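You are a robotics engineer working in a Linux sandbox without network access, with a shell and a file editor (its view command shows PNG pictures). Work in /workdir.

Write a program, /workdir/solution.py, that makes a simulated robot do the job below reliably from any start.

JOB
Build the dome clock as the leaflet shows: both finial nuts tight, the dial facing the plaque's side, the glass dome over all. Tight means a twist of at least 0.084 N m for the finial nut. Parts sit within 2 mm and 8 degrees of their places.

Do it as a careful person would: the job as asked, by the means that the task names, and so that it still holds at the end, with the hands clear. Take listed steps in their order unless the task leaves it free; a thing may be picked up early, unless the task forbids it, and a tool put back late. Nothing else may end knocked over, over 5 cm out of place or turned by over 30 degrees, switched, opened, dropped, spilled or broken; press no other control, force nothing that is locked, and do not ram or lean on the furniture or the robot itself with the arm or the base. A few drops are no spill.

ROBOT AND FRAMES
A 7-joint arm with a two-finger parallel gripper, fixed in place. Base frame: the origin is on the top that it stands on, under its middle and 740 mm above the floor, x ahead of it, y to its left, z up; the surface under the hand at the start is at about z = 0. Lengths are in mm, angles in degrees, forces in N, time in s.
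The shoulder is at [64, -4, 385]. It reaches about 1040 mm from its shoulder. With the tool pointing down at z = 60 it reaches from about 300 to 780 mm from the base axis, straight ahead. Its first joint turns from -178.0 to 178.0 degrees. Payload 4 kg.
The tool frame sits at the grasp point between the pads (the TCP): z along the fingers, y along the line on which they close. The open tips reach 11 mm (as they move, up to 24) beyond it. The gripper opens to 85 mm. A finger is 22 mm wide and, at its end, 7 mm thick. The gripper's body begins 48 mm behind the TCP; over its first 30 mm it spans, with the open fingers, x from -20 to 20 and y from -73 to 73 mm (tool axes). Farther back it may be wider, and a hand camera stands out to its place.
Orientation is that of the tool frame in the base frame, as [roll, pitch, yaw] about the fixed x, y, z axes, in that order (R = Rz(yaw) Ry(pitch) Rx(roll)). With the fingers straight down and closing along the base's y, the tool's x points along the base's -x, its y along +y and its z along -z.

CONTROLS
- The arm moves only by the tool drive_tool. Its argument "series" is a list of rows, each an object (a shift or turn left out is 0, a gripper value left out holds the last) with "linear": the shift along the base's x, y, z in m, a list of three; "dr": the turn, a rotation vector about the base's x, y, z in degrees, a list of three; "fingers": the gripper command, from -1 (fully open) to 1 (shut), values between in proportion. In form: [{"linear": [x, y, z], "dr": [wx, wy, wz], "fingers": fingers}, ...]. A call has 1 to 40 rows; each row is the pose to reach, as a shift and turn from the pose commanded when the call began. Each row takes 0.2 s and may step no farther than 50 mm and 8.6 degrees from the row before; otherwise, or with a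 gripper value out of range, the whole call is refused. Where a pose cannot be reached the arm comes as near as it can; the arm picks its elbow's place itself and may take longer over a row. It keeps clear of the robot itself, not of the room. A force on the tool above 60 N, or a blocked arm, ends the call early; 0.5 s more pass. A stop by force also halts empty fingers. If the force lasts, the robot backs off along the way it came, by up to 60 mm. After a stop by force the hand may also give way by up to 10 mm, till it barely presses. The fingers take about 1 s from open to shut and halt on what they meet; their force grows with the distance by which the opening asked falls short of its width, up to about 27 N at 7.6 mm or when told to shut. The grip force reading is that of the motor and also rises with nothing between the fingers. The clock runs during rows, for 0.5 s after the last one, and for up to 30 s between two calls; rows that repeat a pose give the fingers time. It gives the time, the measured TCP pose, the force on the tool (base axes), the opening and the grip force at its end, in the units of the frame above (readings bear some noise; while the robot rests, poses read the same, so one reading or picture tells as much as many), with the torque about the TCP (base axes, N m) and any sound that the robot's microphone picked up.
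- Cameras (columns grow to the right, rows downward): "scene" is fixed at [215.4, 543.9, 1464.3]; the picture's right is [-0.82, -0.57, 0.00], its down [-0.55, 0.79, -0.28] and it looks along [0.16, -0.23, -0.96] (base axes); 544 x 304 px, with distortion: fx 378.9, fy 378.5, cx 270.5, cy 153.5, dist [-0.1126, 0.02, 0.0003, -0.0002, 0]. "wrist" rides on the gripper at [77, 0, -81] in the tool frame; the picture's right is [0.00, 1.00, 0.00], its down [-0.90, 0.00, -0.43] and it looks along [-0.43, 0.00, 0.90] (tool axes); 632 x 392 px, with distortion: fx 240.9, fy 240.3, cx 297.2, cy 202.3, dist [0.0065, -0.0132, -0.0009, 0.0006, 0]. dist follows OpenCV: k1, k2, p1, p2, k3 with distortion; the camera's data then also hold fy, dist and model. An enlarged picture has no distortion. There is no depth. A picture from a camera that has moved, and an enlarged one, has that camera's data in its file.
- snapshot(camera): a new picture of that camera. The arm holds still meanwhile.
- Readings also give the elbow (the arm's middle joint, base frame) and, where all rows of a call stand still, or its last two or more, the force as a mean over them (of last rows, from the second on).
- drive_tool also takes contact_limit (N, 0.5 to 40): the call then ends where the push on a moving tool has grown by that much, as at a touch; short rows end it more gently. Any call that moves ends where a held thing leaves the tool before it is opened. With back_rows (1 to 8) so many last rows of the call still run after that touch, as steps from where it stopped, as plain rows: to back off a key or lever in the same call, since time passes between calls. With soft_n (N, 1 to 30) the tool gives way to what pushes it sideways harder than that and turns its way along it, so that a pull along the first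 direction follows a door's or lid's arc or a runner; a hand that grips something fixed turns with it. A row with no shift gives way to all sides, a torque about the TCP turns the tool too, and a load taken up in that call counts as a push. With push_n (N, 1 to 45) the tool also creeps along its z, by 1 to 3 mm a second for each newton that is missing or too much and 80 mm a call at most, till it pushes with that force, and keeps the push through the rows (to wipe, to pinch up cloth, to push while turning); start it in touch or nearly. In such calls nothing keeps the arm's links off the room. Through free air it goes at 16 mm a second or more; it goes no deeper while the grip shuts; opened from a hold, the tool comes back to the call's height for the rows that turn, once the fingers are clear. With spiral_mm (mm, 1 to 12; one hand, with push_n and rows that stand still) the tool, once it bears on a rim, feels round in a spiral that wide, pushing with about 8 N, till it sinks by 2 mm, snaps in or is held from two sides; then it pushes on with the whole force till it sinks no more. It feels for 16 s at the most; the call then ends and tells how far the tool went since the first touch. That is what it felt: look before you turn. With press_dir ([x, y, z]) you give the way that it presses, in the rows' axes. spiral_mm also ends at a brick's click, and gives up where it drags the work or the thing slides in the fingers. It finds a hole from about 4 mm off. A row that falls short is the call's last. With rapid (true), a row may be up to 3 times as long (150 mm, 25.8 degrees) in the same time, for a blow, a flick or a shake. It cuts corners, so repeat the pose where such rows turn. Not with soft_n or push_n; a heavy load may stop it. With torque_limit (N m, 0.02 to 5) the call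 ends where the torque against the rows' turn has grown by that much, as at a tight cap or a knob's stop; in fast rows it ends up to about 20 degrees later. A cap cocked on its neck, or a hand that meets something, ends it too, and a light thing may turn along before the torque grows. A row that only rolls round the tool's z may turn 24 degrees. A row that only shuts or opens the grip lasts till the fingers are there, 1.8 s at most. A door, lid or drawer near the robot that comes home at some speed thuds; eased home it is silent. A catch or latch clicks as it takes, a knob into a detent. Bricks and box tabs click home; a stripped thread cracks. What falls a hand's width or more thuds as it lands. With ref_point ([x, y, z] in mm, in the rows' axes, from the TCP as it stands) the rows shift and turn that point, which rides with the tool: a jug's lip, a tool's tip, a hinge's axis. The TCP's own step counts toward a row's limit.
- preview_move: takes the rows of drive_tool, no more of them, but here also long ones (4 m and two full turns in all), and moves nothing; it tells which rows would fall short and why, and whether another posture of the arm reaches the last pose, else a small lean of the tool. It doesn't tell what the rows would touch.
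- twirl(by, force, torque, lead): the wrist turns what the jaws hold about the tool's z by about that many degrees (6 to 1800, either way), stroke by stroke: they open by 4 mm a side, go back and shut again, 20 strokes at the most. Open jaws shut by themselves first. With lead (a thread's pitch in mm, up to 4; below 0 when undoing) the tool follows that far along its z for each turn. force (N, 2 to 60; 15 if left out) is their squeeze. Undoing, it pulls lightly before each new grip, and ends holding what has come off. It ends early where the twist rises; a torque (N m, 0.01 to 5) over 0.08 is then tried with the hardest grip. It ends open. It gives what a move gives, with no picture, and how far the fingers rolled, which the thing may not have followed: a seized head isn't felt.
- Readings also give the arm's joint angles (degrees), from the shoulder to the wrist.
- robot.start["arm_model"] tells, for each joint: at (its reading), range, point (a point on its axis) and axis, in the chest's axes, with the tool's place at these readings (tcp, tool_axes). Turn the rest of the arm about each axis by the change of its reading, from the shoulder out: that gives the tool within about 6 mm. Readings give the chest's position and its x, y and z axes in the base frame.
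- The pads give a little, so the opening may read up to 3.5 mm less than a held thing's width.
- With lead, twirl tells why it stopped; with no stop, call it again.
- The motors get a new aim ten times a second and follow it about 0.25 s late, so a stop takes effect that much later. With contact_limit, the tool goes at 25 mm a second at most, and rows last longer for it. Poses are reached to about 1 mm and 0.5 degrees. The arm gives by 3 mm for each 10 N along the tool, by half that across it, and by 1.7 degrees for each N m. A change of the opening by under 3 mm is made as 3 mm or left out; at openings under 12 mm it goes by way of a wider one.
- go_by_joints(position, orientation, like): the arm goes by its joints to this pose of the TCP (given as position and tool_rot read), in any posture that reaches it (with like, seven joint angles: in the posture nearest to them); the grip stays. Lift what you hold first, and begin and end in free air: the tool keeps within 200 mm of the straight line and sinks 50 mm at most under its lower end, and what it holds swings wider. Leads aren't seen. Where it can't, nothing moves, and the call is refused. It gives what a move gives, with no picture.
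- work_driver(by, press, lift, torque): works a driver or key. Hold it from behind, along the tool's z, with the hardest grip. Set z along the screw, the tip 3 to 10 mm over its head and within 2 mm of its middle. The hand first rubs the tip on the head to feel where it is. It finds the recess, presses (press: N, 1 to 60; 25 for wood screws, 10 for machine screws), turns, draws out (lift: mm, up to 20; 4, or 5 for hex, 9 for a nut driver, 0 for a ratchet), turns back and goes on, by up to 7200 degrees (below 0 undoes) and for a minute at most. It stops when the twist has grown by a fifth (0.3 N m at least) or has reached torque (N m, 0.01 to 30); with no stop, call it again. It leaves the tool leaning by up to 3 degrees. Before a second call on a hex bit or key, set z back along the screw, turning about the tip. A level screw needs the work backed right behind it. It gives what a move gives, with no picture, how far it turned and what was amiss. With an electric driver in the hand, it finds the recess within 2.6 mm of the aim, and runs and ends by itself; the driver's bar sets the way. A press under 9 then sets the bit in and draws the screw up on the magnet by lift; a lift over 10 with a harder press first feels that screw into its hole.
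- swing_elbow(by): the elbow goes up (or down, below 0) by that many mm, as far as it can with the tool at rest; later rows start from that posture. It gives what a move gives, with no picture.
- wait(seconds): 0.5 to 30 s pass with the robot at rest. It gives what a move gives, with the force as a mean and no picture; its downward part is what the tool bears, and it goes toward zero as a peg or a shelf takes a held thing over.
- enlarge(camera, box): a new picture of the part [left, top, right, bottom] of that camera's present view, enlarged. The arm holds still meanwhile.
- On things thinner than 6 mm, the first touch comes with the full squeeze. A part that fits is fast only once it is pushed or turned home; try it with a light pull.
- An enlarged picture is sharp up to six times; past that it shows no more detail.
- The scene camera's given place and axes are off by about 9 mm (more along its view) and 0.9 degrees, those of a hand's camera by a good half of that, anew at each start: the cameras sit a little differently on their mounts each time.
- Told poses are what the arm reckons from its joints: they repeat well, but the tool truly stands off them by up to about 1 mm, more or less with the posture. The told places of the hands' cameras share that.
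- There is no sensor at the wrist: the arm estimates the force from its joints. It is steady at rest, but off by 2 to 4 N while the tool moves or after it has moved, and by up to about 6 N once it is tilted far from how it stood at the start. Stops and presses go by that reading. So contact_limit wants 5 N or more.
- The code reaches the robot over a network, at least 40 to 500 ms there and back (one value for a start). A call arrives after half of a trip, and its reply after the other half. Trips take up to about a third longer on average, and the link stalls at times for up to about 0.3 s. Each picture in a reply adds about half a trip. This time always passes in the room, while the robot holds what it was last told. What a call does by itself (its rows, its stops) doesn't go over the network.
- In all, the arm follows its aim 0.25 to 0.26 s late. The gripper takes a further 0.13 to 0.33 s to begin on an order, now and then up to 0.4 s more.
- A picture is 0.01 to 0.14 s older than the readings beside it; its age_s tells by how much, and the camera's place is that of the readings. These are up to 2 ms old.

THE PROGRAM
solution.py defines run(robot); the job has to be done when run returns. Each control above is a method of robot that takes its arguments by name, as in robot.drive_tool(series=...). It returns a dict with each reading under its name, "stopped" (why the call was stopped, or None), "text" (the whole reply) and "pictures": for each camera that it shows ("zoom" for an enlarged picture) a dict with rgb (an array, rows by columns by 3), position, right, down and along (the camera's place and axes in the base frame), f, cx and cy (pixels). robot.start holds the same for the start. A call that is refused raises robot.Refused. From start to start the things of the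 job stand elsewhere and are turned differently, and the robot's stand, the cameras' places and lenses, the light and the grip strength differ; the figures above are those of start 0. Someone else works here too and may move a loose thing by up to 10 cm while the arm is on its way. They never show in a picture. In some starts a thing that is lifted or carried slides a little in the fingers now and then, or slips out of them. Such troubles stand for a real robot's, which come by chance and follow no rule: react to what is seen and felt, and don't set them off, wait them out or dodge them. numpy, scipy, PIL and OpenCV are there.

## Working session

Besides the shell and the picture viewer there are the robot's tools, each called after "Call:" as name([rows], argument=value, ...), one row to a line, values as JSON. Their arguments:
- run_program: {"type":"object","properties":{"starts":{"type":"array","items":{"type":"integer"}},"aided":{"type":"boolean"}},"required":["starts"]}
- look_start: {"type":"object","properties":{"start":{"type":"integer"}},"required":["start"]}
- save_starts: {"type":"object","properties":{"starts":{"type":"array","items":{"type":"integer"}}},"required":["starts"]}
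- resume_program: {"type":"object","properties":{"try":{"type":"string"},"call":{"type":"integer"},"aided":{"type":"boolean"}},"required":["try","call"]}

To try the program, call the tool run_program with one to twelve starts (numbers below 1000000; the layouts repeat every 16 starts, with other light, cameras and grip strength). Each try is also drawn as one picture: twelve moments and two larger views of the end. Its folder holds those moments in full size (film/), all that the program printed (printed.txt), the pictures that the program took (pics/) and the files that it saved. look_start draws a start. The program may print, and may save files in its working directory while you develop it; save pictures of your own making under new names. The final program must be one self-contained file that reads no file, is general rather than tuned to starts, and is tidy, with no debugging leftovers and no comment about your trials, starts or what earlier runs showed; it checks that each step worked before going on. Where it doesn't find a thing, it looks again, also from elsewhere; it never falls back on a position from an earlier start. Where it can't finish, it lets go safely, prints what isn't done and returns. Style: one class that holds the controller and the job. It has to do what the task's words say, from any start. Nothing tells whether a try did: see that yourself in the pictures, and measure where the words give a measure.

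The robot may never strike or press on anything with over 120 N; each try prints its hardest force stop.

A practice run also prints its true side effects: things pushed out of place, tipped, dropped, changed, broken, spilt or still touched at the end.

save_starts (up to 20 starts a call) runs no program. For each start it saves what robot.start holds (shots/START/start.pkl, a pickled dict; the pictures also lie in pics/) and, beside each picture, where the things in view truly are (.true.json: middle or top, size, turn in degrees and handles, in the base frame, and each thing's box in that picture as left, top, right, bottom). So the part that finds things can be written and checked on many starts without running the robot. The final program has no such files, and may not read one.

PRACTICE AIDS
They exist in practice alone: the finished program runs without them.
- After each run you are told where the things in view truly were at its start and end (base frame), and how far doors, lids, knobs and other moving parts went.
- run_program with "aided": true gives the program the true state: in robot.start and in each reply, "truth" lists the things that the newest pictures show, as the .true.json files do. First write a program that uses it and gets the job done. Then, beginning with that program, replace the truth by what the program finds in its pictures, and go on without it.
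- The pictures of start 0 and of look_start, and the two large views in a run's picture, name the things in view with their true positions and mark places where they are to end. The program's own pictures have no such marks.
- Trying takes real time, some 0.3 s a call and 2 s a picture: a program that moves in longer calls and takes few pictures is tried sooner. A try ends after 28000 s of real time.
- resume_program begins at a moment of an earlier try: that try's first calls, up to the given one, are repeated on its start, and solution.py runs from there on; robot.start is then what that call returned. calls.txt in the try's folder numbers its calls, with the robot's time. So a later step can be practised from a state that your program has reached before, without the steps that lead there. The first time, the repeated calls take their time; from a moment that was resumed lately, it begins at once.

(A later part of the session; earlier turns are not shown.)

Call:
run_program(starts=[229,230,231,232,233,234,235,236,237,238,239,240], aided=false)

```text
start 229: the program ran to its end; ended at 3035 s after 1425 calls; force stops 0; side effects: none; picture: runs/040_start229/film.png
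truly, at the start (base frame, mm): dome clock base middle [464.0, 123.0, 50.0], turned -133.0 degrees; guard cup middle [539.0, 199.0, 12.0], turned 6.0 degrees; pendulum carrier middle [678.0, 251.0, 38.0], turned -141.0 degrees; pendulum ball middle [308.0, 163.0, 8.0], turned -166.0 degrees; pendulum ball middle [602.0, 375.0, 17.0], turned -21.0 degrees; pendulum ball middle [608.0, 81.0, 8.0], turned 120.0 degrees; column plinth middle [436.0, 340.0, 5.0], turned 35.0 degrees; fluted column middle [743.0, 260.0, 37.0], turned -118.0 degrees; column plinth middle [535.0, 375.0, 5.0], turned 31.0 degrees; fluted column middle [708.0, 194.0, 37.0], turned -118.0 degrees; clock platform middle [350.0, -11.0, 25.0], turned -133.0 degrees; dome clock movement middle [354.0, 221.0, 27.0], turned -122.0 degrees; dial crest middle [364.0, -84.0, 27.0], turned -133.0 degrees; glass dome middle [288.0, -243.0, 89.0], turned 161.0 degrees; finial nut middle [450.0, -140.0, 7.0], turned -159.0 degrees; finial nut middle [538.0, -8.0, 7.0], turned -23.0 degrees
truly, at the end (base frame, mm): dome clock base middle [464.0, 122.0, 50.0], turned -134.0 degrees; pendulum ball middle [443.0, 121.0, 44.0], turned -1.0 degrees; pendulum ball middle [487.0, 121.0, 44.0], turned 104.0 degrees; pendulum ball middle [465.0, 99.0, 44.0], turned -171.0 degrees; column plinth middle [438.0, 94.0, 25.0], turned 10.0 degrees; fluted column middle [438.0, 93.0, 58.0], turned -114.0 degrees; clock platform middle [465.0, 121.0, 91.0], turned -135.0 degrees; dome clock movement middle [464.0, 123.0, 117.0], turned -134.0 degrees; dial crest middle [465.0, 121.0, 146.0], turned -135.0 degrees; glass dome middle [465.0, 121.0, 103.0], turned -139.0 degrees; finial nut middle [438.0, 94.0, 102.0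], turned 143.0 degrees; movement parts board middle [372.0, -31.0, 11.0], turned -133.0 degrees; leaflet middle [672.0, -77.0, 133.0], turned -135.0 degrees; pendulum parts board middle [647.0, 259.0, 13.0], turned -118.0 degrees
A mishap: the guard cup is no longer where it was.
The clock is built.

start 230: the program ran to its end; ended at 2776 s after 1320 calls; force stops 0; side effects: none; picture: runs/040_start230/film.png
truly, at the start (base frame, mm): dome clock base middle [566.0, 101.0, 50.0], turned -134.0 degrees; guard cup middle [719.0, 129.0, 11.0], turned -43.0 degrees; pendulum carrier middle [518.0, 354.0, 29.0], turned 139.0 degrees; pendulum ball middle [776.0, 391.0, 8.0], turned 124.0 degrees; pendulum ball middle [764.0, 353.0, 8.0], turned -13.0 degrees; pendulum ball middle [530.0, 340.0, 8.0], turned 45.0 degrees; pendulum ball middle [627.0, 432.0, 8.0], turned 117.0 degrees; column plinth middle [653.0, 271.0, 14.0], turned -10.0 degrees; fluted column middle [774.0, 237.0, 37.0], turned -135.0 degrees; column plinth middle [450.0, 363.0, 5.0], turned 168.0 degrees; fluted column middle [721.0, 184.0, 37.0], turned -135.0 degrees; clock platform middle [325.0, 52.0, 25.0], turned -131.0 degrees; dome clock movement middle [680.0, 59.0, 27.0], turned -21.0 degrees; dial crest middle [341.0, -20.0, 27.0], turned -131.0 degrees; glass dome middle [241.0, -147.0, 89.0], turned -40.0 degrees; finial nut middle [475.0, 295.0, 7.0], turned -122.0 degrees
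truly, at the end (base frame, mm): dome clock base middle [565.0, 101.0, 50.0], turned -136.0 degrees; pendulum carrier middle [566.0, 101.0, 54.0], turned 134.0 degrees; pendulum ball middle [543.0, 101.0, 44.0], turned 85.0 degrees; pendulum ball middle [566.0, 122.0, 44.0], turned -46.0 degrees; pendulum ball middle [565.0, 79.0, 44.0], turned -22.0 degrees; pendulum ball middle [588.0, 100.0, 44.0], turned 118.0 degrees; column plinth middle [537.0, 73.0, 25.0], turned -79.0 degrees; fluted column middle [593.0, 128.0, 58.0], turned -141.0 degrees; fluted column middle [538.0, 73.0, 58.0], turned -138.0 degrees; clock platform middle [566.0, 101.0, 91.0], turned -136.0 degrees; dome clock movement middle [564.0, 103.0, 117.0], turned -136.0 degrees; dial crest middle [565.0, 101.0, 146.0], turned -136.0 degrees; glass dome middle [565.0, 101.0, 103.0], turned 20.0 degrees; finial nut middle [537.0, 73.0, 102.0], turned 12.0 degrees; leaflet middle [742.0, -77.0, 133.0], turned -135.0 degrees; pendulum parts board middle [682.0, 265.0, 13.0], turned -135.0 degrees
The clock is built.

start 231: the program ran to its end; ended at 2516 s after 1197 calls; force stops 0; side effects: none; picture: runs/040_start231/film.png
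truly, at the start (base frame, mm): dome clock base middle [473.0, 149.0, 50.0], turned -134.0 degrees; guard cup middle [716.0, 288.0, 16.0], turned -80.0 degrees; pendulum carrier middle [517.0, 480.0, 29.0], turned 50.0 degrees; pendulum ball middle [571.0, 274.0, 17.0], turned -88.0 degrees; pendulum ball middle [499.0, 422.0, 8.0], turned -160.0 degrees; pendulum ball middle [658.0, 391.0, 8.0], turned 50.0 degrees; pendulum ball middle [303.0, 265.0, 8.0], turned -170.0 degrees; column plinth middle [648.0, 430.0, 5.0], turned 144.0 degrees; fluted column middle [668.0, 272.0, 37.0], turned -135.0 degrees; column plinth middle [749.0, 203.0, 5.0], turned -153.0 degrees; fluted column middle [615.0, 219.0, 37.0], turned -135.0 degrees; clock platform middle [305.0, 49.0, 25.0], turned -136.0 degrees; dome clock movement middle [172.0, 259.0, 27.0], turned 43.0 degrees; dial crest middle [315.0, -25.0, 27.0], turned -136.0 degrees; glass dome middle [196.0, -125.0, 89.0], turned 152.0 degrees; finial nut middle [310.0, 196.0, 7.0], turned -108.0 degrees
truly, at the end (base frame, mm): dome clock base middle [473.0, 149.0, 50.0], turned -134.0 degrees; guard cup middle [474.0, 148.0, 27.0], turned -63.0 degrees; pendulum carrier middle [475.0, 148.0, 54.0], turned 46.0 degrees; pendulum ball middle [475.0, 126.0, 44.0], turned 109.0 degrees; pendulum ball middle [497.0, 149.0, 44.0], turned 179.0 degrees; pendulum ball middle [474.0, 170.0, 44.0], turned -135.0 degrees; column plinth middle [501.0, 176.0, 25.0], turned 136.0 degrees; fluted column middle [501.0, 176.0, 58.0], turned -161.0 degrees; clock platform middle [474.0, 148.0, 91.0], turned -134.0 degrees; dome clock movement middle [473.0, 150.0, 117.0], turned -134.0 degrees; dial crest middle [474.0,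 148.0, 146.0], turned -134.0 degrees; glass dome middle [474.0, 149.0, 103.0], turned -148.0 degrees; finial nut middle [501.0, 176.0, 102.0], turned 136.0 degrees; leaflet middle [639.0, -35.0, 133.0], turned -137.0 degrees; pendulum parts board middle [576.0, 301.0, 13.0], turned -135.0 degrees; movement parts board middle [326.0, 27.0, 11.0], turned -136.0 degrees
The clock is built.

start 232: the program ran to its end; ended at 2579 s after 1189 calls; force stops 0; side effects: none; picture: runs/040_start232/film.png
truly, at the start (base frame, mm): dome clock base middle [368.0, 58.0, 50.0], turned 134.0 degrees; guard cup middle [435.0, -56.0, 7.0], turned 99.0 degrees; pendulum carrier middle [689.0, 220.0, 27.0], turned 68.0 degrees; pendulum ball middle [605.0, 136.0, 17.0], turned -143.0 degrees; pendulum ball middle [482.0, -3.0, 8.0], turned 17.0 degrees; pendulum ball middle [501.0, 209.0, 17.0], turned 14.0 degrees; pendulum ball middle [723.0, 122.0, 8.0], turned -165.0 degrees; column plinth middle [346.0, 223.0, 5.0], turned 122.0 degrees; fluted column middle [668.0, 131.0, 37.0], turned -135.0 degrees; column plinth middle [738.0, 53.0, 5.0], turned -127.0 degrees; fluted column middle [615.0, 78.0, 37.0], turned -135.0 degrees; clock platform middle [286.0, -88.0, 25.0], turned -135.0 degrees; dome clock movement middle [395.0, -230.0, 27.0], turned 56.0 degrees; dial crest middle [298.0, -162.0, 27.0], turned -135.0 degrees; glass dome middle [141.0, -224.0, 89.0], turned 119.0 degrees; finial nut middle [299.0, 129.0, 7.0], turned -80.0 degrees
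truly, at the end (base frame, mm): dome clock base middle [368.0, 57.0, 50.0], turned 133.0 degrees; pendulum carrier middle [367.0, 56.0, 54.0], turned -137.0 degrees; pendulum ball middle [367.0, 34.0, 44.0], turned -103.0 degrees; pendulum ball middle [345.0, 57.0, 44.0], turned -4.0 degrees; pendulum ball middle [390.0, 55.0, 44.0], turned 10.0 degrees; pendulum ball middle [368.0, 78.0, 44.0], turned -135.0 degrees; column plinth middle [341.0, 85.0, 25.0], turned 74.0 degrees; fluted column middle [394.0, 28.0, 58.0], turned -137.0 degrees; fluted column middle [341.0, 85.0, 58.0], turned 120.0 degrees; clock platform middle [368.0, 56.0, 91.0], turned 133.0 degrees; dome clock movement middle [369.0, 58.0, 117.0], turned 134.0 degrees; dial crest middle [367.0, 56.0, 146.0], turned -46.0 degrees; glass dome middle [367.0, 57.0, 103.0], turned -166.0 degrees; finial nut middle [341.0, 85.0, 102.0], turned 18.0 degrees; movement parts board middle [308.0, -110.0, 11.0], turned -135.0 degrees; pendulum parts board middle [576.0, 159.0, 13.0], turned -135.0 degrees
The clock is built.

start 233: the program ran to its end; ended at 3388 s after 1495 calls; force stops 0; side effects: none; picture: runs/040_start233/film.png
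truly, at the start (base frame, mm): dome clock base middle [465.0, 194.0, 50.0], turned -137.0 degrees; guard cup middle [288.0, 357.0, 7.0], turned -43.0 degrees; pendulum carrier middle [642.0, 220.0, 27.0], turned -55.0 degrees; pendulum ball middle [524.0, 484.0, 8.0], turned -21.0 degrees; pendulum ball middle [351.0, 232.0, 8.0], turned -20.0 degrees; pendulum ball middle [483.0, 296.0, 8.0], turned -118.0 degrees; fluted column middle [730.0, 357.0, 37.0], turned -128.0 degrees; column plinth middle [734.0, 397.0, 14.0], turned 158.0 degrees; fluted column middle [684.0, 298.0, 37.0], turned -128.0 degrees; clock platform middle [333.0, 98.0, 25.0], turned -137.0 degrees; dome clock movement middle [442.0, -51.0, 15.0], turned 105.0 degrees; dial crest middle [342.0, 24.0, 27.0], turned -137.0 degrees; glass dome middle [251.0, -114.0, 89.0], turned 92.0 degrees; finial nut middle [367.0, 281.0, 7.0], turned 63.0 degrees; finial nut middle [208.0, 36.0, 7.0], turned -42.0 degrees
truly, at the end (base frame, mm): dome clock base middle [461.0, 191.0, 50.0], turned -139.0 degrees; pendulum ball middle [439.0, 192.0, 44.0], turned -37.0 degrees; pendulum ball middle [483.0, 189.0, 44.0], turned -154.0 degrees; pendulum ball middle [460.0, 169.0, 44.0], turned 167.0 degrees; column plinth middle [432.0, 166.0, 25.0], turned 124.0 degrees; clock platform middle [462.0, 191.0, 91.0], turned -139.0 degrees; dome clock movement middle [460.0, 193.0, 117.0], turned -139.0 degrees; dial crest middle [462.0, 191.0, 146.0], turned -140.0 degrees; glass dome middle [461.0, 190.0, 103.0], turned 138.0 degrees; finial nut middle [432.0, 165.0, 102.0], turned -83.0 degrees; movement parts board middle [353.0, 76.0, 11.0], turned -137.0 degrees; leaflet middle [671.0, -6.0, 133.0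], turned -135.0 degrees; pendulum parts board middle [636.0, 374.0, 13.0], turned -128.0 degrees
A mishap: the pendulum ball slipped out of the fingers.
The clock is built.

start 234: the program ran to its end; ended at 2763 s after 1347 calls; force stops 0; side effects: none; picture: runs/040_start234/film.png
truly, at the start (base frame, mm): dome clock base middle [486.0, 269.0, 50.0], turned 0.0 degrees; guard cup middle [89.0, 344.0, 7.0], turned -58.0 degrees; pendulum carrier middle [534.0, 160.0, 29.0], turned -151.0 degrees; pendulum ball middle [318.0, 283.0, 17.0], turned 62.0 degrees; pendulum ball middle [220.0, 169.0, 8.0], turned 26.0 degrees; pendulum ball middle [478.0, 357.0, 8.0], turned 73.0 degrees; pendulum ball middle [376.0, 412.0, 17.0], turned 16.0 degrees; column plinth middle [368.0, 73.0, 5.0], turned 117.0 degrees; fluted column middle [246.0, 417.0, 37.0], turned -8.0 degrees; column plinth middle [278.0, 140.0, 5.0], turned 21.0 degrees; fluted column middle [320.0, 407.0, 37.0], turned -8.0 degrees; clock platform middle [663.0, 232.0, 25.0], turned 0.0 degrees; dome clock movement middle [736.0, 168.0, 36.0], turned -4.0 degrees; dial crest middle [707.0, 292.0, 27.0], turned 0.0 degrees; glass dome middle [855.0, 197.0, 89.0], turned 31.0 degrees; finial nut middle [685.0, 420.0, 7.0], turned -150.0 degrees
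truly, at the end (base frame, mm): dome clock base middle [485.0, 269.0, 50.0], turned 0.0 degrees; pendulum carrier middle [485.0, 270.0, 54.0], turned 179.0 degrees; pendulum ball middle [470.0, 286.0, 44.0], turned -136.0 degrees; pendulum ball middle [500.0, 285.0, 44.0], turned 89.0 degrees; fluted column middle [446.0, 270.0, 58.0], turned -55.0 degrees; column plinth middle [524.0, 269.0, 25.0], turned 4.0 degrees; fluted column middle [524.0, 270.0, 58.0], turned -36.0 degrees; clock platform middle [485.0, 270.0, 91.0], turned 0.0 degrees; dome clock movement middle [485.0, 267.0, 117.0], turned 0.0 degrees; dial crest middle [485.0, 270.0, 146.0], turned 0.0 degrees; glass dome middle [486.0, 269.0, 103.0], turned 45.0 degrees; finial nut middle [446.0, 270.0, 102.0], turned 149.0 degrees; finial nut middle [524.0, 269.0, 102.0], turned 178.0 degrees; movement parts board middle [663.0, 262.0, 11.0], turned 0.0 degrees; pendulum parts board middle [279.0, 327.0, 13.0], turned -8.0 degrees; leaflet middle [480.0, 579.0, 133.0], turned 0.0 degrees
A mishap: the crest slipped out of the fingers.
The clock is built.

start 235: the program ran to its end; ended at 3000 s after 1407 calls; force stops 0; side effects: none; picture: runs/040_start235/film.png
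truly, at the start (base frame, mm): dome clock base middle [507.0, 145.0, 50.0], turned -120.0 degrees; guard cup middle [491.0, 307.0, 10.0], turned -58.0 degrees; pendulum carrier middle [327.0, 297.0, 29.0], turned 43.0 degrees; pendulum ball middle [485.0, 390.0, 8.0], turned 54.0 degrees; pendulum ball middle [544.0, 484.0, 8.0], turned -158.0 degrees; pendulum ball middle [694.0, 277.0, 17.0], turned 50.0 degrees; pendulum ball middle [680.0, 173.0, 8.0], turned 3.0 degrees; column plinth middle [645.0, 500.0, 5.0], turned -144.0 degrees; fluted column middle [704.0, 308.0, 37.0], turned -135.0 degrees; column plinth middle [643.0, 294.0, 14.0], turned 16.0 degrees; fluted column middle [650.0, 255.0, 37.0], turned -135.0 degrees; clock platform middle [322.0, 88.0, 25.0], turned -135.0 degrees; dome clock movement middle [461.0, -30.0, 15.0], turned 27.0 degrees; dial crest middle [333.0, 15.0, 27.0], turned -135.0 degrees; glass dome middle [276.0, -157.0, 89.0], turned -56.0 degrees; finial nut middle [441.0, 407.0, 7.0], turned -120.0 degrees
truly, at the end (base frame, mm): dome clock base middle [507.0, 145.0, 50.0], turned -120.0 degrees; guard cup middle [507.0, 145.0, 27.0], turned -109.0 degrees; pendulum carrier middle [507.0, 145.0, 54.0], turned 59.0 degrees; pendulum ball middle [529.0, 150.0, 44.0], turned 13.0 degrees; pendulum ball middle [512.0, 124.0, 44.0], turned 41.0 degrees; column plinth middle [527.0, 178.0, 25.0], turned -137.0 degrees; fluted column middle [527.0, 178.0, 58.0], turned -140.0 degrees; column plinth middle [488.0, 111.0, 25.0], turned -62.0 degrees; fluted column middle [488.0, 111.0, 58.0], turned -144.0 degrees; clock platform middle [507.0, 145.0, 91.0], turned -121.0 degrees; dome clock movement middle [505.0, 146.0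, 117.0], turned -121.0 degrees; dial crest middle [508.0, 144.0, 146.0], turned -121.0 degrees; glass dome middle [507.0, 144.0, 103.0], turned 4.0 degrees; finial nut middle [488.0, 111.0, 102.0], turned 24.0 degrees; finial nut middle [527.0, 178.0, 102.0], turned 93.0 degrees; leaflet middle [682.0, 13.0, 133.0], turned -134.0 degrees
A mishap: the fingers missed the pendulum ball.
A mishap: the finial nut slipped out of the fingers.
The clock is built.

start 236: the program ran to its end; ended at 3395 s after 1420 calls; force stops 0; side effects: none; picture: runs/040_start236/film.png
truly, at the start (base frame, mm): dome clock base middle [259.0, 412.0, 50.0], turned -169.0 degrees; guard cup middle [94.0, 404.0, 7.0], turned 142.0 degrees; pendulum carrier middle [116.0, 346.0, 29.0], turned -80.0 degrees; pendulum ball middle [419.0, 541.0, 8.0], turned -24.0 degrees; pendulum ball middle [326.0, 625.0, 17.0], turned 73.0 degrees; pendulum ball middle [146.0, 486.0, 8.0], turned 152.0 degrees; pendulum ball middle [274.0, 754.0, 8.0], turned 105.0 degrees; column plinth middle [369.0, 373.0, 5.0], turned -174.0 degrees; fluted column middle [367.0, 659.0, 37.0], turned -85.0 degrees; column plinth middle [452.0, 655.0, 5.0], turned -137.0 degrees; fluted column middle [373.0, 584.0, 37.0], turned -85.0 degrees; clock platform middle [265.0, 240.0, 25.0], turned -90.0 degrees; dome clock movement middle [458.0, 151.0, 27.0], turned 165.0 degrees; dial crest middle [325.0, 196.0, 27.0], turned -90.0 degrees; glass dome middle [226.0, 40.0, 89.0], turned -74.0 degrees; finial nut middle [143.0, 428.0, 7.0], turned 48.0 degrees
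truly, at the end (base frame, mm): dome clock base middle [259.0, 413.0, 50.0], turned -170.0 degrees; guard cup middle [260.0, 412.0, 27.0], turned 128.0 degrees; pendulum carrier middle [260.0, 413.0, 54.0], turned -80.0 degrees; pendulum ball middle [272.0, 430.0, 44.0], turned 60.0 degrees; pendulum ball middle [242.0, 425.0, 44.0], turned -120.0 degrees; column plinth middle [221.0, 405.0, 25.0], turned -168.0 degrees; fluted column middle [298.0, 419.0, 58.0], turned -74.0 degrees; column plinth middle [298.0, 419.0, 25.0], turned -155.0 degrees; fluted column middle [221.0, 405.0, 58.0], turned 79.0 degrees; clock platform middle [260.0, 412.0, 91.0], turned -170.0 degrees; dome clock movement middle [259.0, 414.0, 117.0], turned -170.0 degrees; dial crest middle [259.0, 412.0, 146.0], turned 10.0 degrees; glass dome middle [260.0, 413.0, 103.0], turned -14.0 degrees; finial nut middle [221.0, 405.0, 102.0], turned -167.0 degrees; finial nut middle [298.0, 419.0, 102.0], turned -155.0 degrees; movement parts board middle [295.0, 240.0, 11.0], turned -90.0 degrees
The clock is built.

start 237: the program ran to its end; ended at 7058 s after 3477 calls; force stops 0; side effects: none; picture: runs/040_start237/film.png
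truly, at the start (base frame, mm): dome clock base middle [470.0, 214.0, 50.0], turned -4.0 degrees; guard cup middle [367.0, -43.0, 7.0], turned 6.0 degrees; pendulum carrier middle [506.0, 324.0, 29.0], turned -94.0 degrees; pendulum ball middle [468.0, 107.0, 8.0], turned -162.0 degrees; column plinth middle [513.0, 7.0, 5.0], turned 45.0 degrees; fluted column middle [235.0, 280.0, 37.0], turned 0.0 degrees; fluted column middle [310.0, 280.0, 37.0], turned 0.0 degrees; clock platform middle [667.0, 171.0, 25.0], turned 2.0 degrees; dome clock movement middle [665.0, -18.0, 27.0], turned -13.0 degrees; dial crest middle [710.0, 232.0, 27.0], turned 2.0 degrees; glass dome middle [824.0, 207.0, 89.0], turned 8.0 degrees; finial nut middle [454.0, 5.0, 7.0], turned 18.0 degrees; finial nut middle [812.0, 378.0, 7.0], turned 93.0 degrees; movement parts board middle [666.0, 201.0, 11.0], turned 2.0 degrees; pendulum parts board middle [280.0, 195.0, 13.0], turned 0.0 degrees
truly, at the end (base frame, mm): dome clock base middle [468.0, 213.0, 50.0], turned -4.0 degrees; pendulum carrier middle [468.0, 214.0, 54.0], turned -94.0 degrees; pendulum ball middle [483.0, 197.0, 44.0], turned 5.0 degrees; pendulum ball middle [454.0, 230.0, 44.0], turned 137.0 degrees; pendulum ball middle [485.0, 228.0, 44.0], turned -112.0 degrees; column plinth middle [507.0, 211.0, 25.0], turned 61.0 degrees; fluted column middle [429.0, 216.0, 58.0], turned -60.0 degrees; fluted column middle [507.0, 212.0, 58.0], turned 45.0 degrees; clock platform middle [468.0, 214.0, 91.0], turned -4.0 degrees; dome clock movement middle [468.0, 211.0, 117.0], turned -3.0 degrees; dial crest middle [468.0, 214.0, 146.0], turned -4.0 degrees; glass dome middle [468.0, 214.0, 103.0], turned 38.0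 degrees; finial nut middle [507.0, 212.0, 102.0], turned -33.0 degrees; finial nut middle [429.0, 216.0, 102.0], turned -81.0 degrees; leaflet middle [501.0, 471.0, 133.0], turned 0.0 degrees; pendulum parts board middle [280.0, 195.0, 13.0], turned 0.0 degrees
A mishap: the guard cup slipped out of the fingers.
A mishap: the crest slipped out of the fingers.
A mishap: the crest does not go on.
A mishap: the crest could not be turned upright.
A mishap: the crest could not be turned upright.
A mishap: the crest could not be turned upright.
A mishap: the crest slipped out of the fingers.
A mishap: the crest could not be turned upright.
A mishap: the crest slipped out of the fingers.
A mishap: the crest slipped out of the fingers.
The clock is built.

start 238: the program ran to its end; ended at 3347 s after 1635 calls; force stops 0; side effects: none; picture: runs/040_start238/film.png
truly, at the start (base frame, mm): dome clock base middle [569.0, 95.0, 50.0], turned -164.0 degrees; guard cup middle [414.0, 230.0, 7.0], turned 52.0 degrees; pendulum carrier middle [359.0, 172.0, 29.0], turned -88.0 degrees; pendulum ball middle [554.0, 396.0, 8.0], turned -121.0 degrees; pendulum ball middle [602.0, 344.0, 17.0], turned 83.0 degrees; pendulum ball middle [492.0, 273.0, 8.0], turned 74.0 degrees; pendulum ball middle [615.0, -34.0, 8.0], turned -154.0 degrees; column plinth middle [844.0, 243.0, 5.0], turned -66.0 degrees; fluted column middle [773.0, 245.0, 37.0], turned -142.0 degrees; fluted column middle [714.0, 199.0, 37.0], turned -142.0 degrees; clock platform middle [393.0, 18.0, 25.0], turned -135.0 degrees; dome clock movement middle [375.0, -172.0, 27.0], turned -125.0 degrees; dial crest middle [404.0, -56.0, 27.0], turned -135.0 degrees; glass dome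 middle [251.0, -135.0, 89.0], turned -120.0 degrees; finial nut middle [285.0, 113.0, 7.0], turned -48.0 degrees; finial nut middle [495.0, -85.0, 16.0], turned -91.0 degrees
truly, at the end (base frame, mm): dome clock base middle [570.0, 95.0, 50.0], turned -165.0 degrees; pendulum ball middle [552.0, 106.0, 44.0], turned -18.0 degrees; pendulum ball middle [590.0, 85.0, 44.0], turned 89.0 degrees; pendulum ball middle [581.0, 114.0, 44.0], turned -21.0 degrees; fluted column middle [608.0, 105.0, 58.0], turned 153.0 degrees; column plinth middle [608.0, 105.0, 25.0], turned 0.0 degrees; clock platform middle [571.0, 95.0, 91.0], turned 15.0 degrees; dome clock movement middle [570.0, 97.0, 117.0], turned -164.0 degrees; dial crest middle [571.0, 95.0, 146.0], turned -165.0 degrees; glass dome middle [570.0, 95.0, 103.0], turned -75.0 degrees; finial nut middle [608.0, 105.0, 102.0], turned -147.0 degrees; leaflet middle [742.0, -77.0, 133.0], turned -135.0 degrees; movement parts board middle [414.0, -4.0, 11.0], turned -135.0 degrees; pendulum parts board middle [685.0, 284.0, 13.0], turned -142.0 degrees
A mishap: the pendulum ball slipped out of the fingers.
A mishap: the pendulum ball slipped out of the fingers.
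A mishap: the column plinth slipped out of the fingers.
A mishap: the finial nut slipped out of the fingers.
The clock is built.

start 239: the program ran to its end; ended at 2433 s after 1176 calls; force stops 0; side effects: none; picture: runs/040_start239/film.png
truly, at the start (base frame, mm): dome clock base middle [455.0, 37.0, 50.0], turned -131.0 degrees; guard cup middle [660.0, 73.0, 7.0], turned -49.0 degrees; pendulum carrier middle [579.0, 268.0, 36.0], turned -2.0 degrees; pendulum ball middle [557.0, 380.0, 8.0], turned 106.0 degrees; pendulum ball middle [499.0, 168.0, 8.0], turned 46.0 degrees; pendulum ball middle [579.0, -2.0, 8.0], turned 80.0 degrees; pendulum ball middle [587.0, -48.0, 8.0], turned 49.0 degrees; column plinth middle [524.0, -34.0, 5.0], turned 80.0 degrees; fluted column middle [679.0, 239.0, 37.0], turned -119.0 degrees; column plinth middle [506.0, 258.0, 14.0], turned 67.0 degrees; fluted column middle [642.0, 174.0, 37.0], turned -119.0 degrees; clock platform middle [322.0, -53.0, 25.0], turned -135.0 degrees; dome clock movement middle [363.0, 182.0, 27.0], turned -168.0 degrees; dial crest middle [333.0, -126.0, 27.0], turned -135.0 degrees; glass dome middle [228.0, -219.0, 89.0], turned 61.0 degrees; finial nut middle [381.0, -257.0, 7.0], turned -6.0 degrees
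truly, at the end (base frame, mm): dome clock base middle [454.0, 37.0, 50.0], turned -132.0 degrees; guard cup middle [455.0, 37.0, 27.0], turned -47.0 degrees; pendulum carrier middle [455.0, 37.0, 54.0], turned -43.0 degrees; pendulum ball middle [433.0, 36.0, 44.0], turned 71.0 degrees; pendulum ball middle [454.0, 59.0, 44.0], turned 132.0 degrees; column plinth middle [429.0, 7.0, 25.0], turned -2.0 degrees; fluted column middle [481.0, 66.0, 58.0], turned -138.0 degrees; column plinth middle [481.0, 66.0, 25.0], turned 56.0 degrees; fluted column middle [429.0, 8.0, 58.0], turned -137.0 degrees; clock platform middle [455.0, 37.0, 91.0], turned -132.0 degrees; dome clock movement middle [453.0, 38.0, 117.0], turned -132.0 degrees; dial crest middle [456.0, 37.0, 146.0], turned -132.0 degrees; glass dome middle [456.0, 37.0, 103.0], turned 121.0 degrees; finial nut middle [481.0, 66.0, 102.0], turned -55.0 degrees; finial nut middle [429.0, 8.0, 102.0], turned -30.0 degrees; movement parts board middle [343.0, -74.0, 11.0], turned -135.0 degrees
The clock is built.

start 240: the program ran to its end; ended at 3127 s after 1414 calls; force stops 0; side effects: none; picture: runs/040_start240/film.png
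truly, at the start (base frame, mm): dome clock base middle [486.0, 109.0, 50.0], turned -45.0 degrees; guard cup middle [626.0, 142.0, 7.0], turned 10.0 degrees; pendulum carrier middle [629.0, 357.0, 38.0], turned 113.0 degrees; pendulum ball middle [706.0, 404.0, 8.0], turned -39.0 degrees; pendulum ball middle [370.0, 238.0, 8.0], turned 60.0 degrees; pendulum ball middle [523.0, 470.0, 8.0], turned 22.0 degrees; pendulum ball middle [471.0, 386.0, 8.0], turned 162.0 degrees; column plinth middle [440.0, 239.0, 5.0], turned 80.0 degrees; fluted column middle [668.0, 272.0, 37.0], turned -135.0 degrees; column plinth middle [407.0, 194.0, 5.0], turned 137.0 degrees; fluted column middle [615.0, 219.0, 37.0], turned -135.0 degrees; clock platform middle [295.0, 51.0, 25.0], turned -135.0 degrees; dome clock movement middle [300.0, 298.0, 27.0], turned -152.0 degrees; dial crest middle [307.0, -22.0, 27.0], turned -135.0 degrees; glass dome middle [304.0, -209.0, 89.0], turned -170.0 degrees; finial nut middle [453.0, -45.0, 7.0], turned -30.0 degrees
truly, at the end (base frame, mm): dome clock base middle [486.0, 109.0, 50.0], turned -44.0 degrees; guard cup middle [487.0, 110.0, 27.0], turned 27.0 degrees; pendulum ball middle [486.0, 88.0, 44.0], turned 41.0 degrees; pendulum ball middle [465.0, 110.0, 44.0], turned 21.0 degrees; column plinth middle [515.0, 82.0, 25.0], turned 33.0 degrees; fluted column middle [515.0, 83.0, 58.0], turned -110.0 degrees; clock platform middle [487.0, 110.0, 91.0], turned 135.0 degrees; dome clock movement middle [485.0, 108.0, 117.0], turned -44.0 degrees; dial crest middle [487.0, 110.0, 146.0], turned 136.0 degrees; glass dome middle [487.0, 109.0, 103.0], turned -110.0 degrees; finial nut middle [515.0, 83.0, 102.0], turned 98.0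 degrees; finial nut middle [459.0, 137.0, 102.0], turned -39.0 degrees; leaflet middle [635.0, -41.0, 133.0], turned -135.0 degrees; movement parts board middle [317.0, 30.0, 11.0], turned -135.0 degrees; pendulum parts board middle [576.0, 300.0, 13.0], turned -135.0 degrees
The clock is built.
```

```bash
cd /workdir && cmp solution.py prod_v4.py && echo same && wc solution.py && ls runs | tail -20 && cat dev/t80.py && cat dev/t82.py
```

```text
same
  2106  14365 112709 solution.py
039_start206
039_start211
039_start213
039_start214
039_start218
039_start219
039_start223
039_start228
040_start229
040_start230
040_start231
040_start232
040_start233
040_start234
040_start235
040_start236
040_start237
040_start238
040_start239
040_start240
import glob,os,cv2,numpy as np,sys
runs=sys.argv[2:];k=int(sys.argv[1])
ims=[]
for r in runs:
    fs=sorted(glob.glob(f'/workdir/runs/{r}/pics/*_zoom.png'),key=lambda f:int(os.path.basename(f).split('_')[0]))
    for f in fs[-k:]:
        im=cv2.resize(cv2.imread(f),(400,248),interpolation=cv2.INTER_AREA);cv2.putText(im,r[-3:]+':'+os.path.basename(f).split('_')[0],(4,14),0,.5,(255,255,255),1);ims.append(im)
while len(ims)%4: ims.append(ims[0]*0)
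cv2.imwrite('/workdir/pics/t.png',np.vstack([np.hstack(ims[i:i+4]) for i in range(0,len(ims),4)]))
import glob,os,cv2,numpy as np,sys
ims=[]
for a in sys.argv[1:]:
    r,lo,hi,step=a.split(':')
    fs=sorted(glob.glob(f'/workdir/runs/{r}/pics/*_zoom.png'),key=lambda f:int(os.path.basename(f).split('_')[0]))
    fs=[f for f in fs if int(lo)<=int(os.path.basename(f).split('_')[0])<=int(hi)][::int(step)]
    for f in fs:
        im=cv2.resize(cv2.imread(f),(480,298),interpolation=cv2.INTER_AREA);cv2.putText(im,r[-3:]+':'+os.path.basename(f).split('_')[0],(4,14),0,.5,(255,255,255),1);ims.append(im)
while len(ims)%4: ims.append(ims[0]*0)
cv2.imwrite('/workdir/pics/t.png',np.vstack([np.hstack(ims[i:i+4]) for i in range(0,len(ims),4)]))
```

```bash
cd /workdir && python3 dev/t80.py 1 040_start229 040_start230 040_start231 040_start232 040_start233 040_start234 040_start235 040_start236 040_start237 040_start238 040_start239 040_start240; ls runs/040_start237; cat runs/040_start237/printed.txt
```

```text
calls.txt
film
film.png
pics
printed.txt
solution.py
A mishap: the guard cup slipped out of the fingers.
A mishap: the crest slipped out of the fingers.
A mishap: the crest does not go on.
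A mishap: the crest could not be turned upright.
A mishap: the crest could not be turned upright.
A mishap: the crest could not be turned upright.
A mishap: the crest slipped out of the fingers.
A mishap: the crest could not be turned upright.
A mishap: the crest slipped out of the fingers.
A mishap: the crest slipped out of the fingers.
The clock is built.
```

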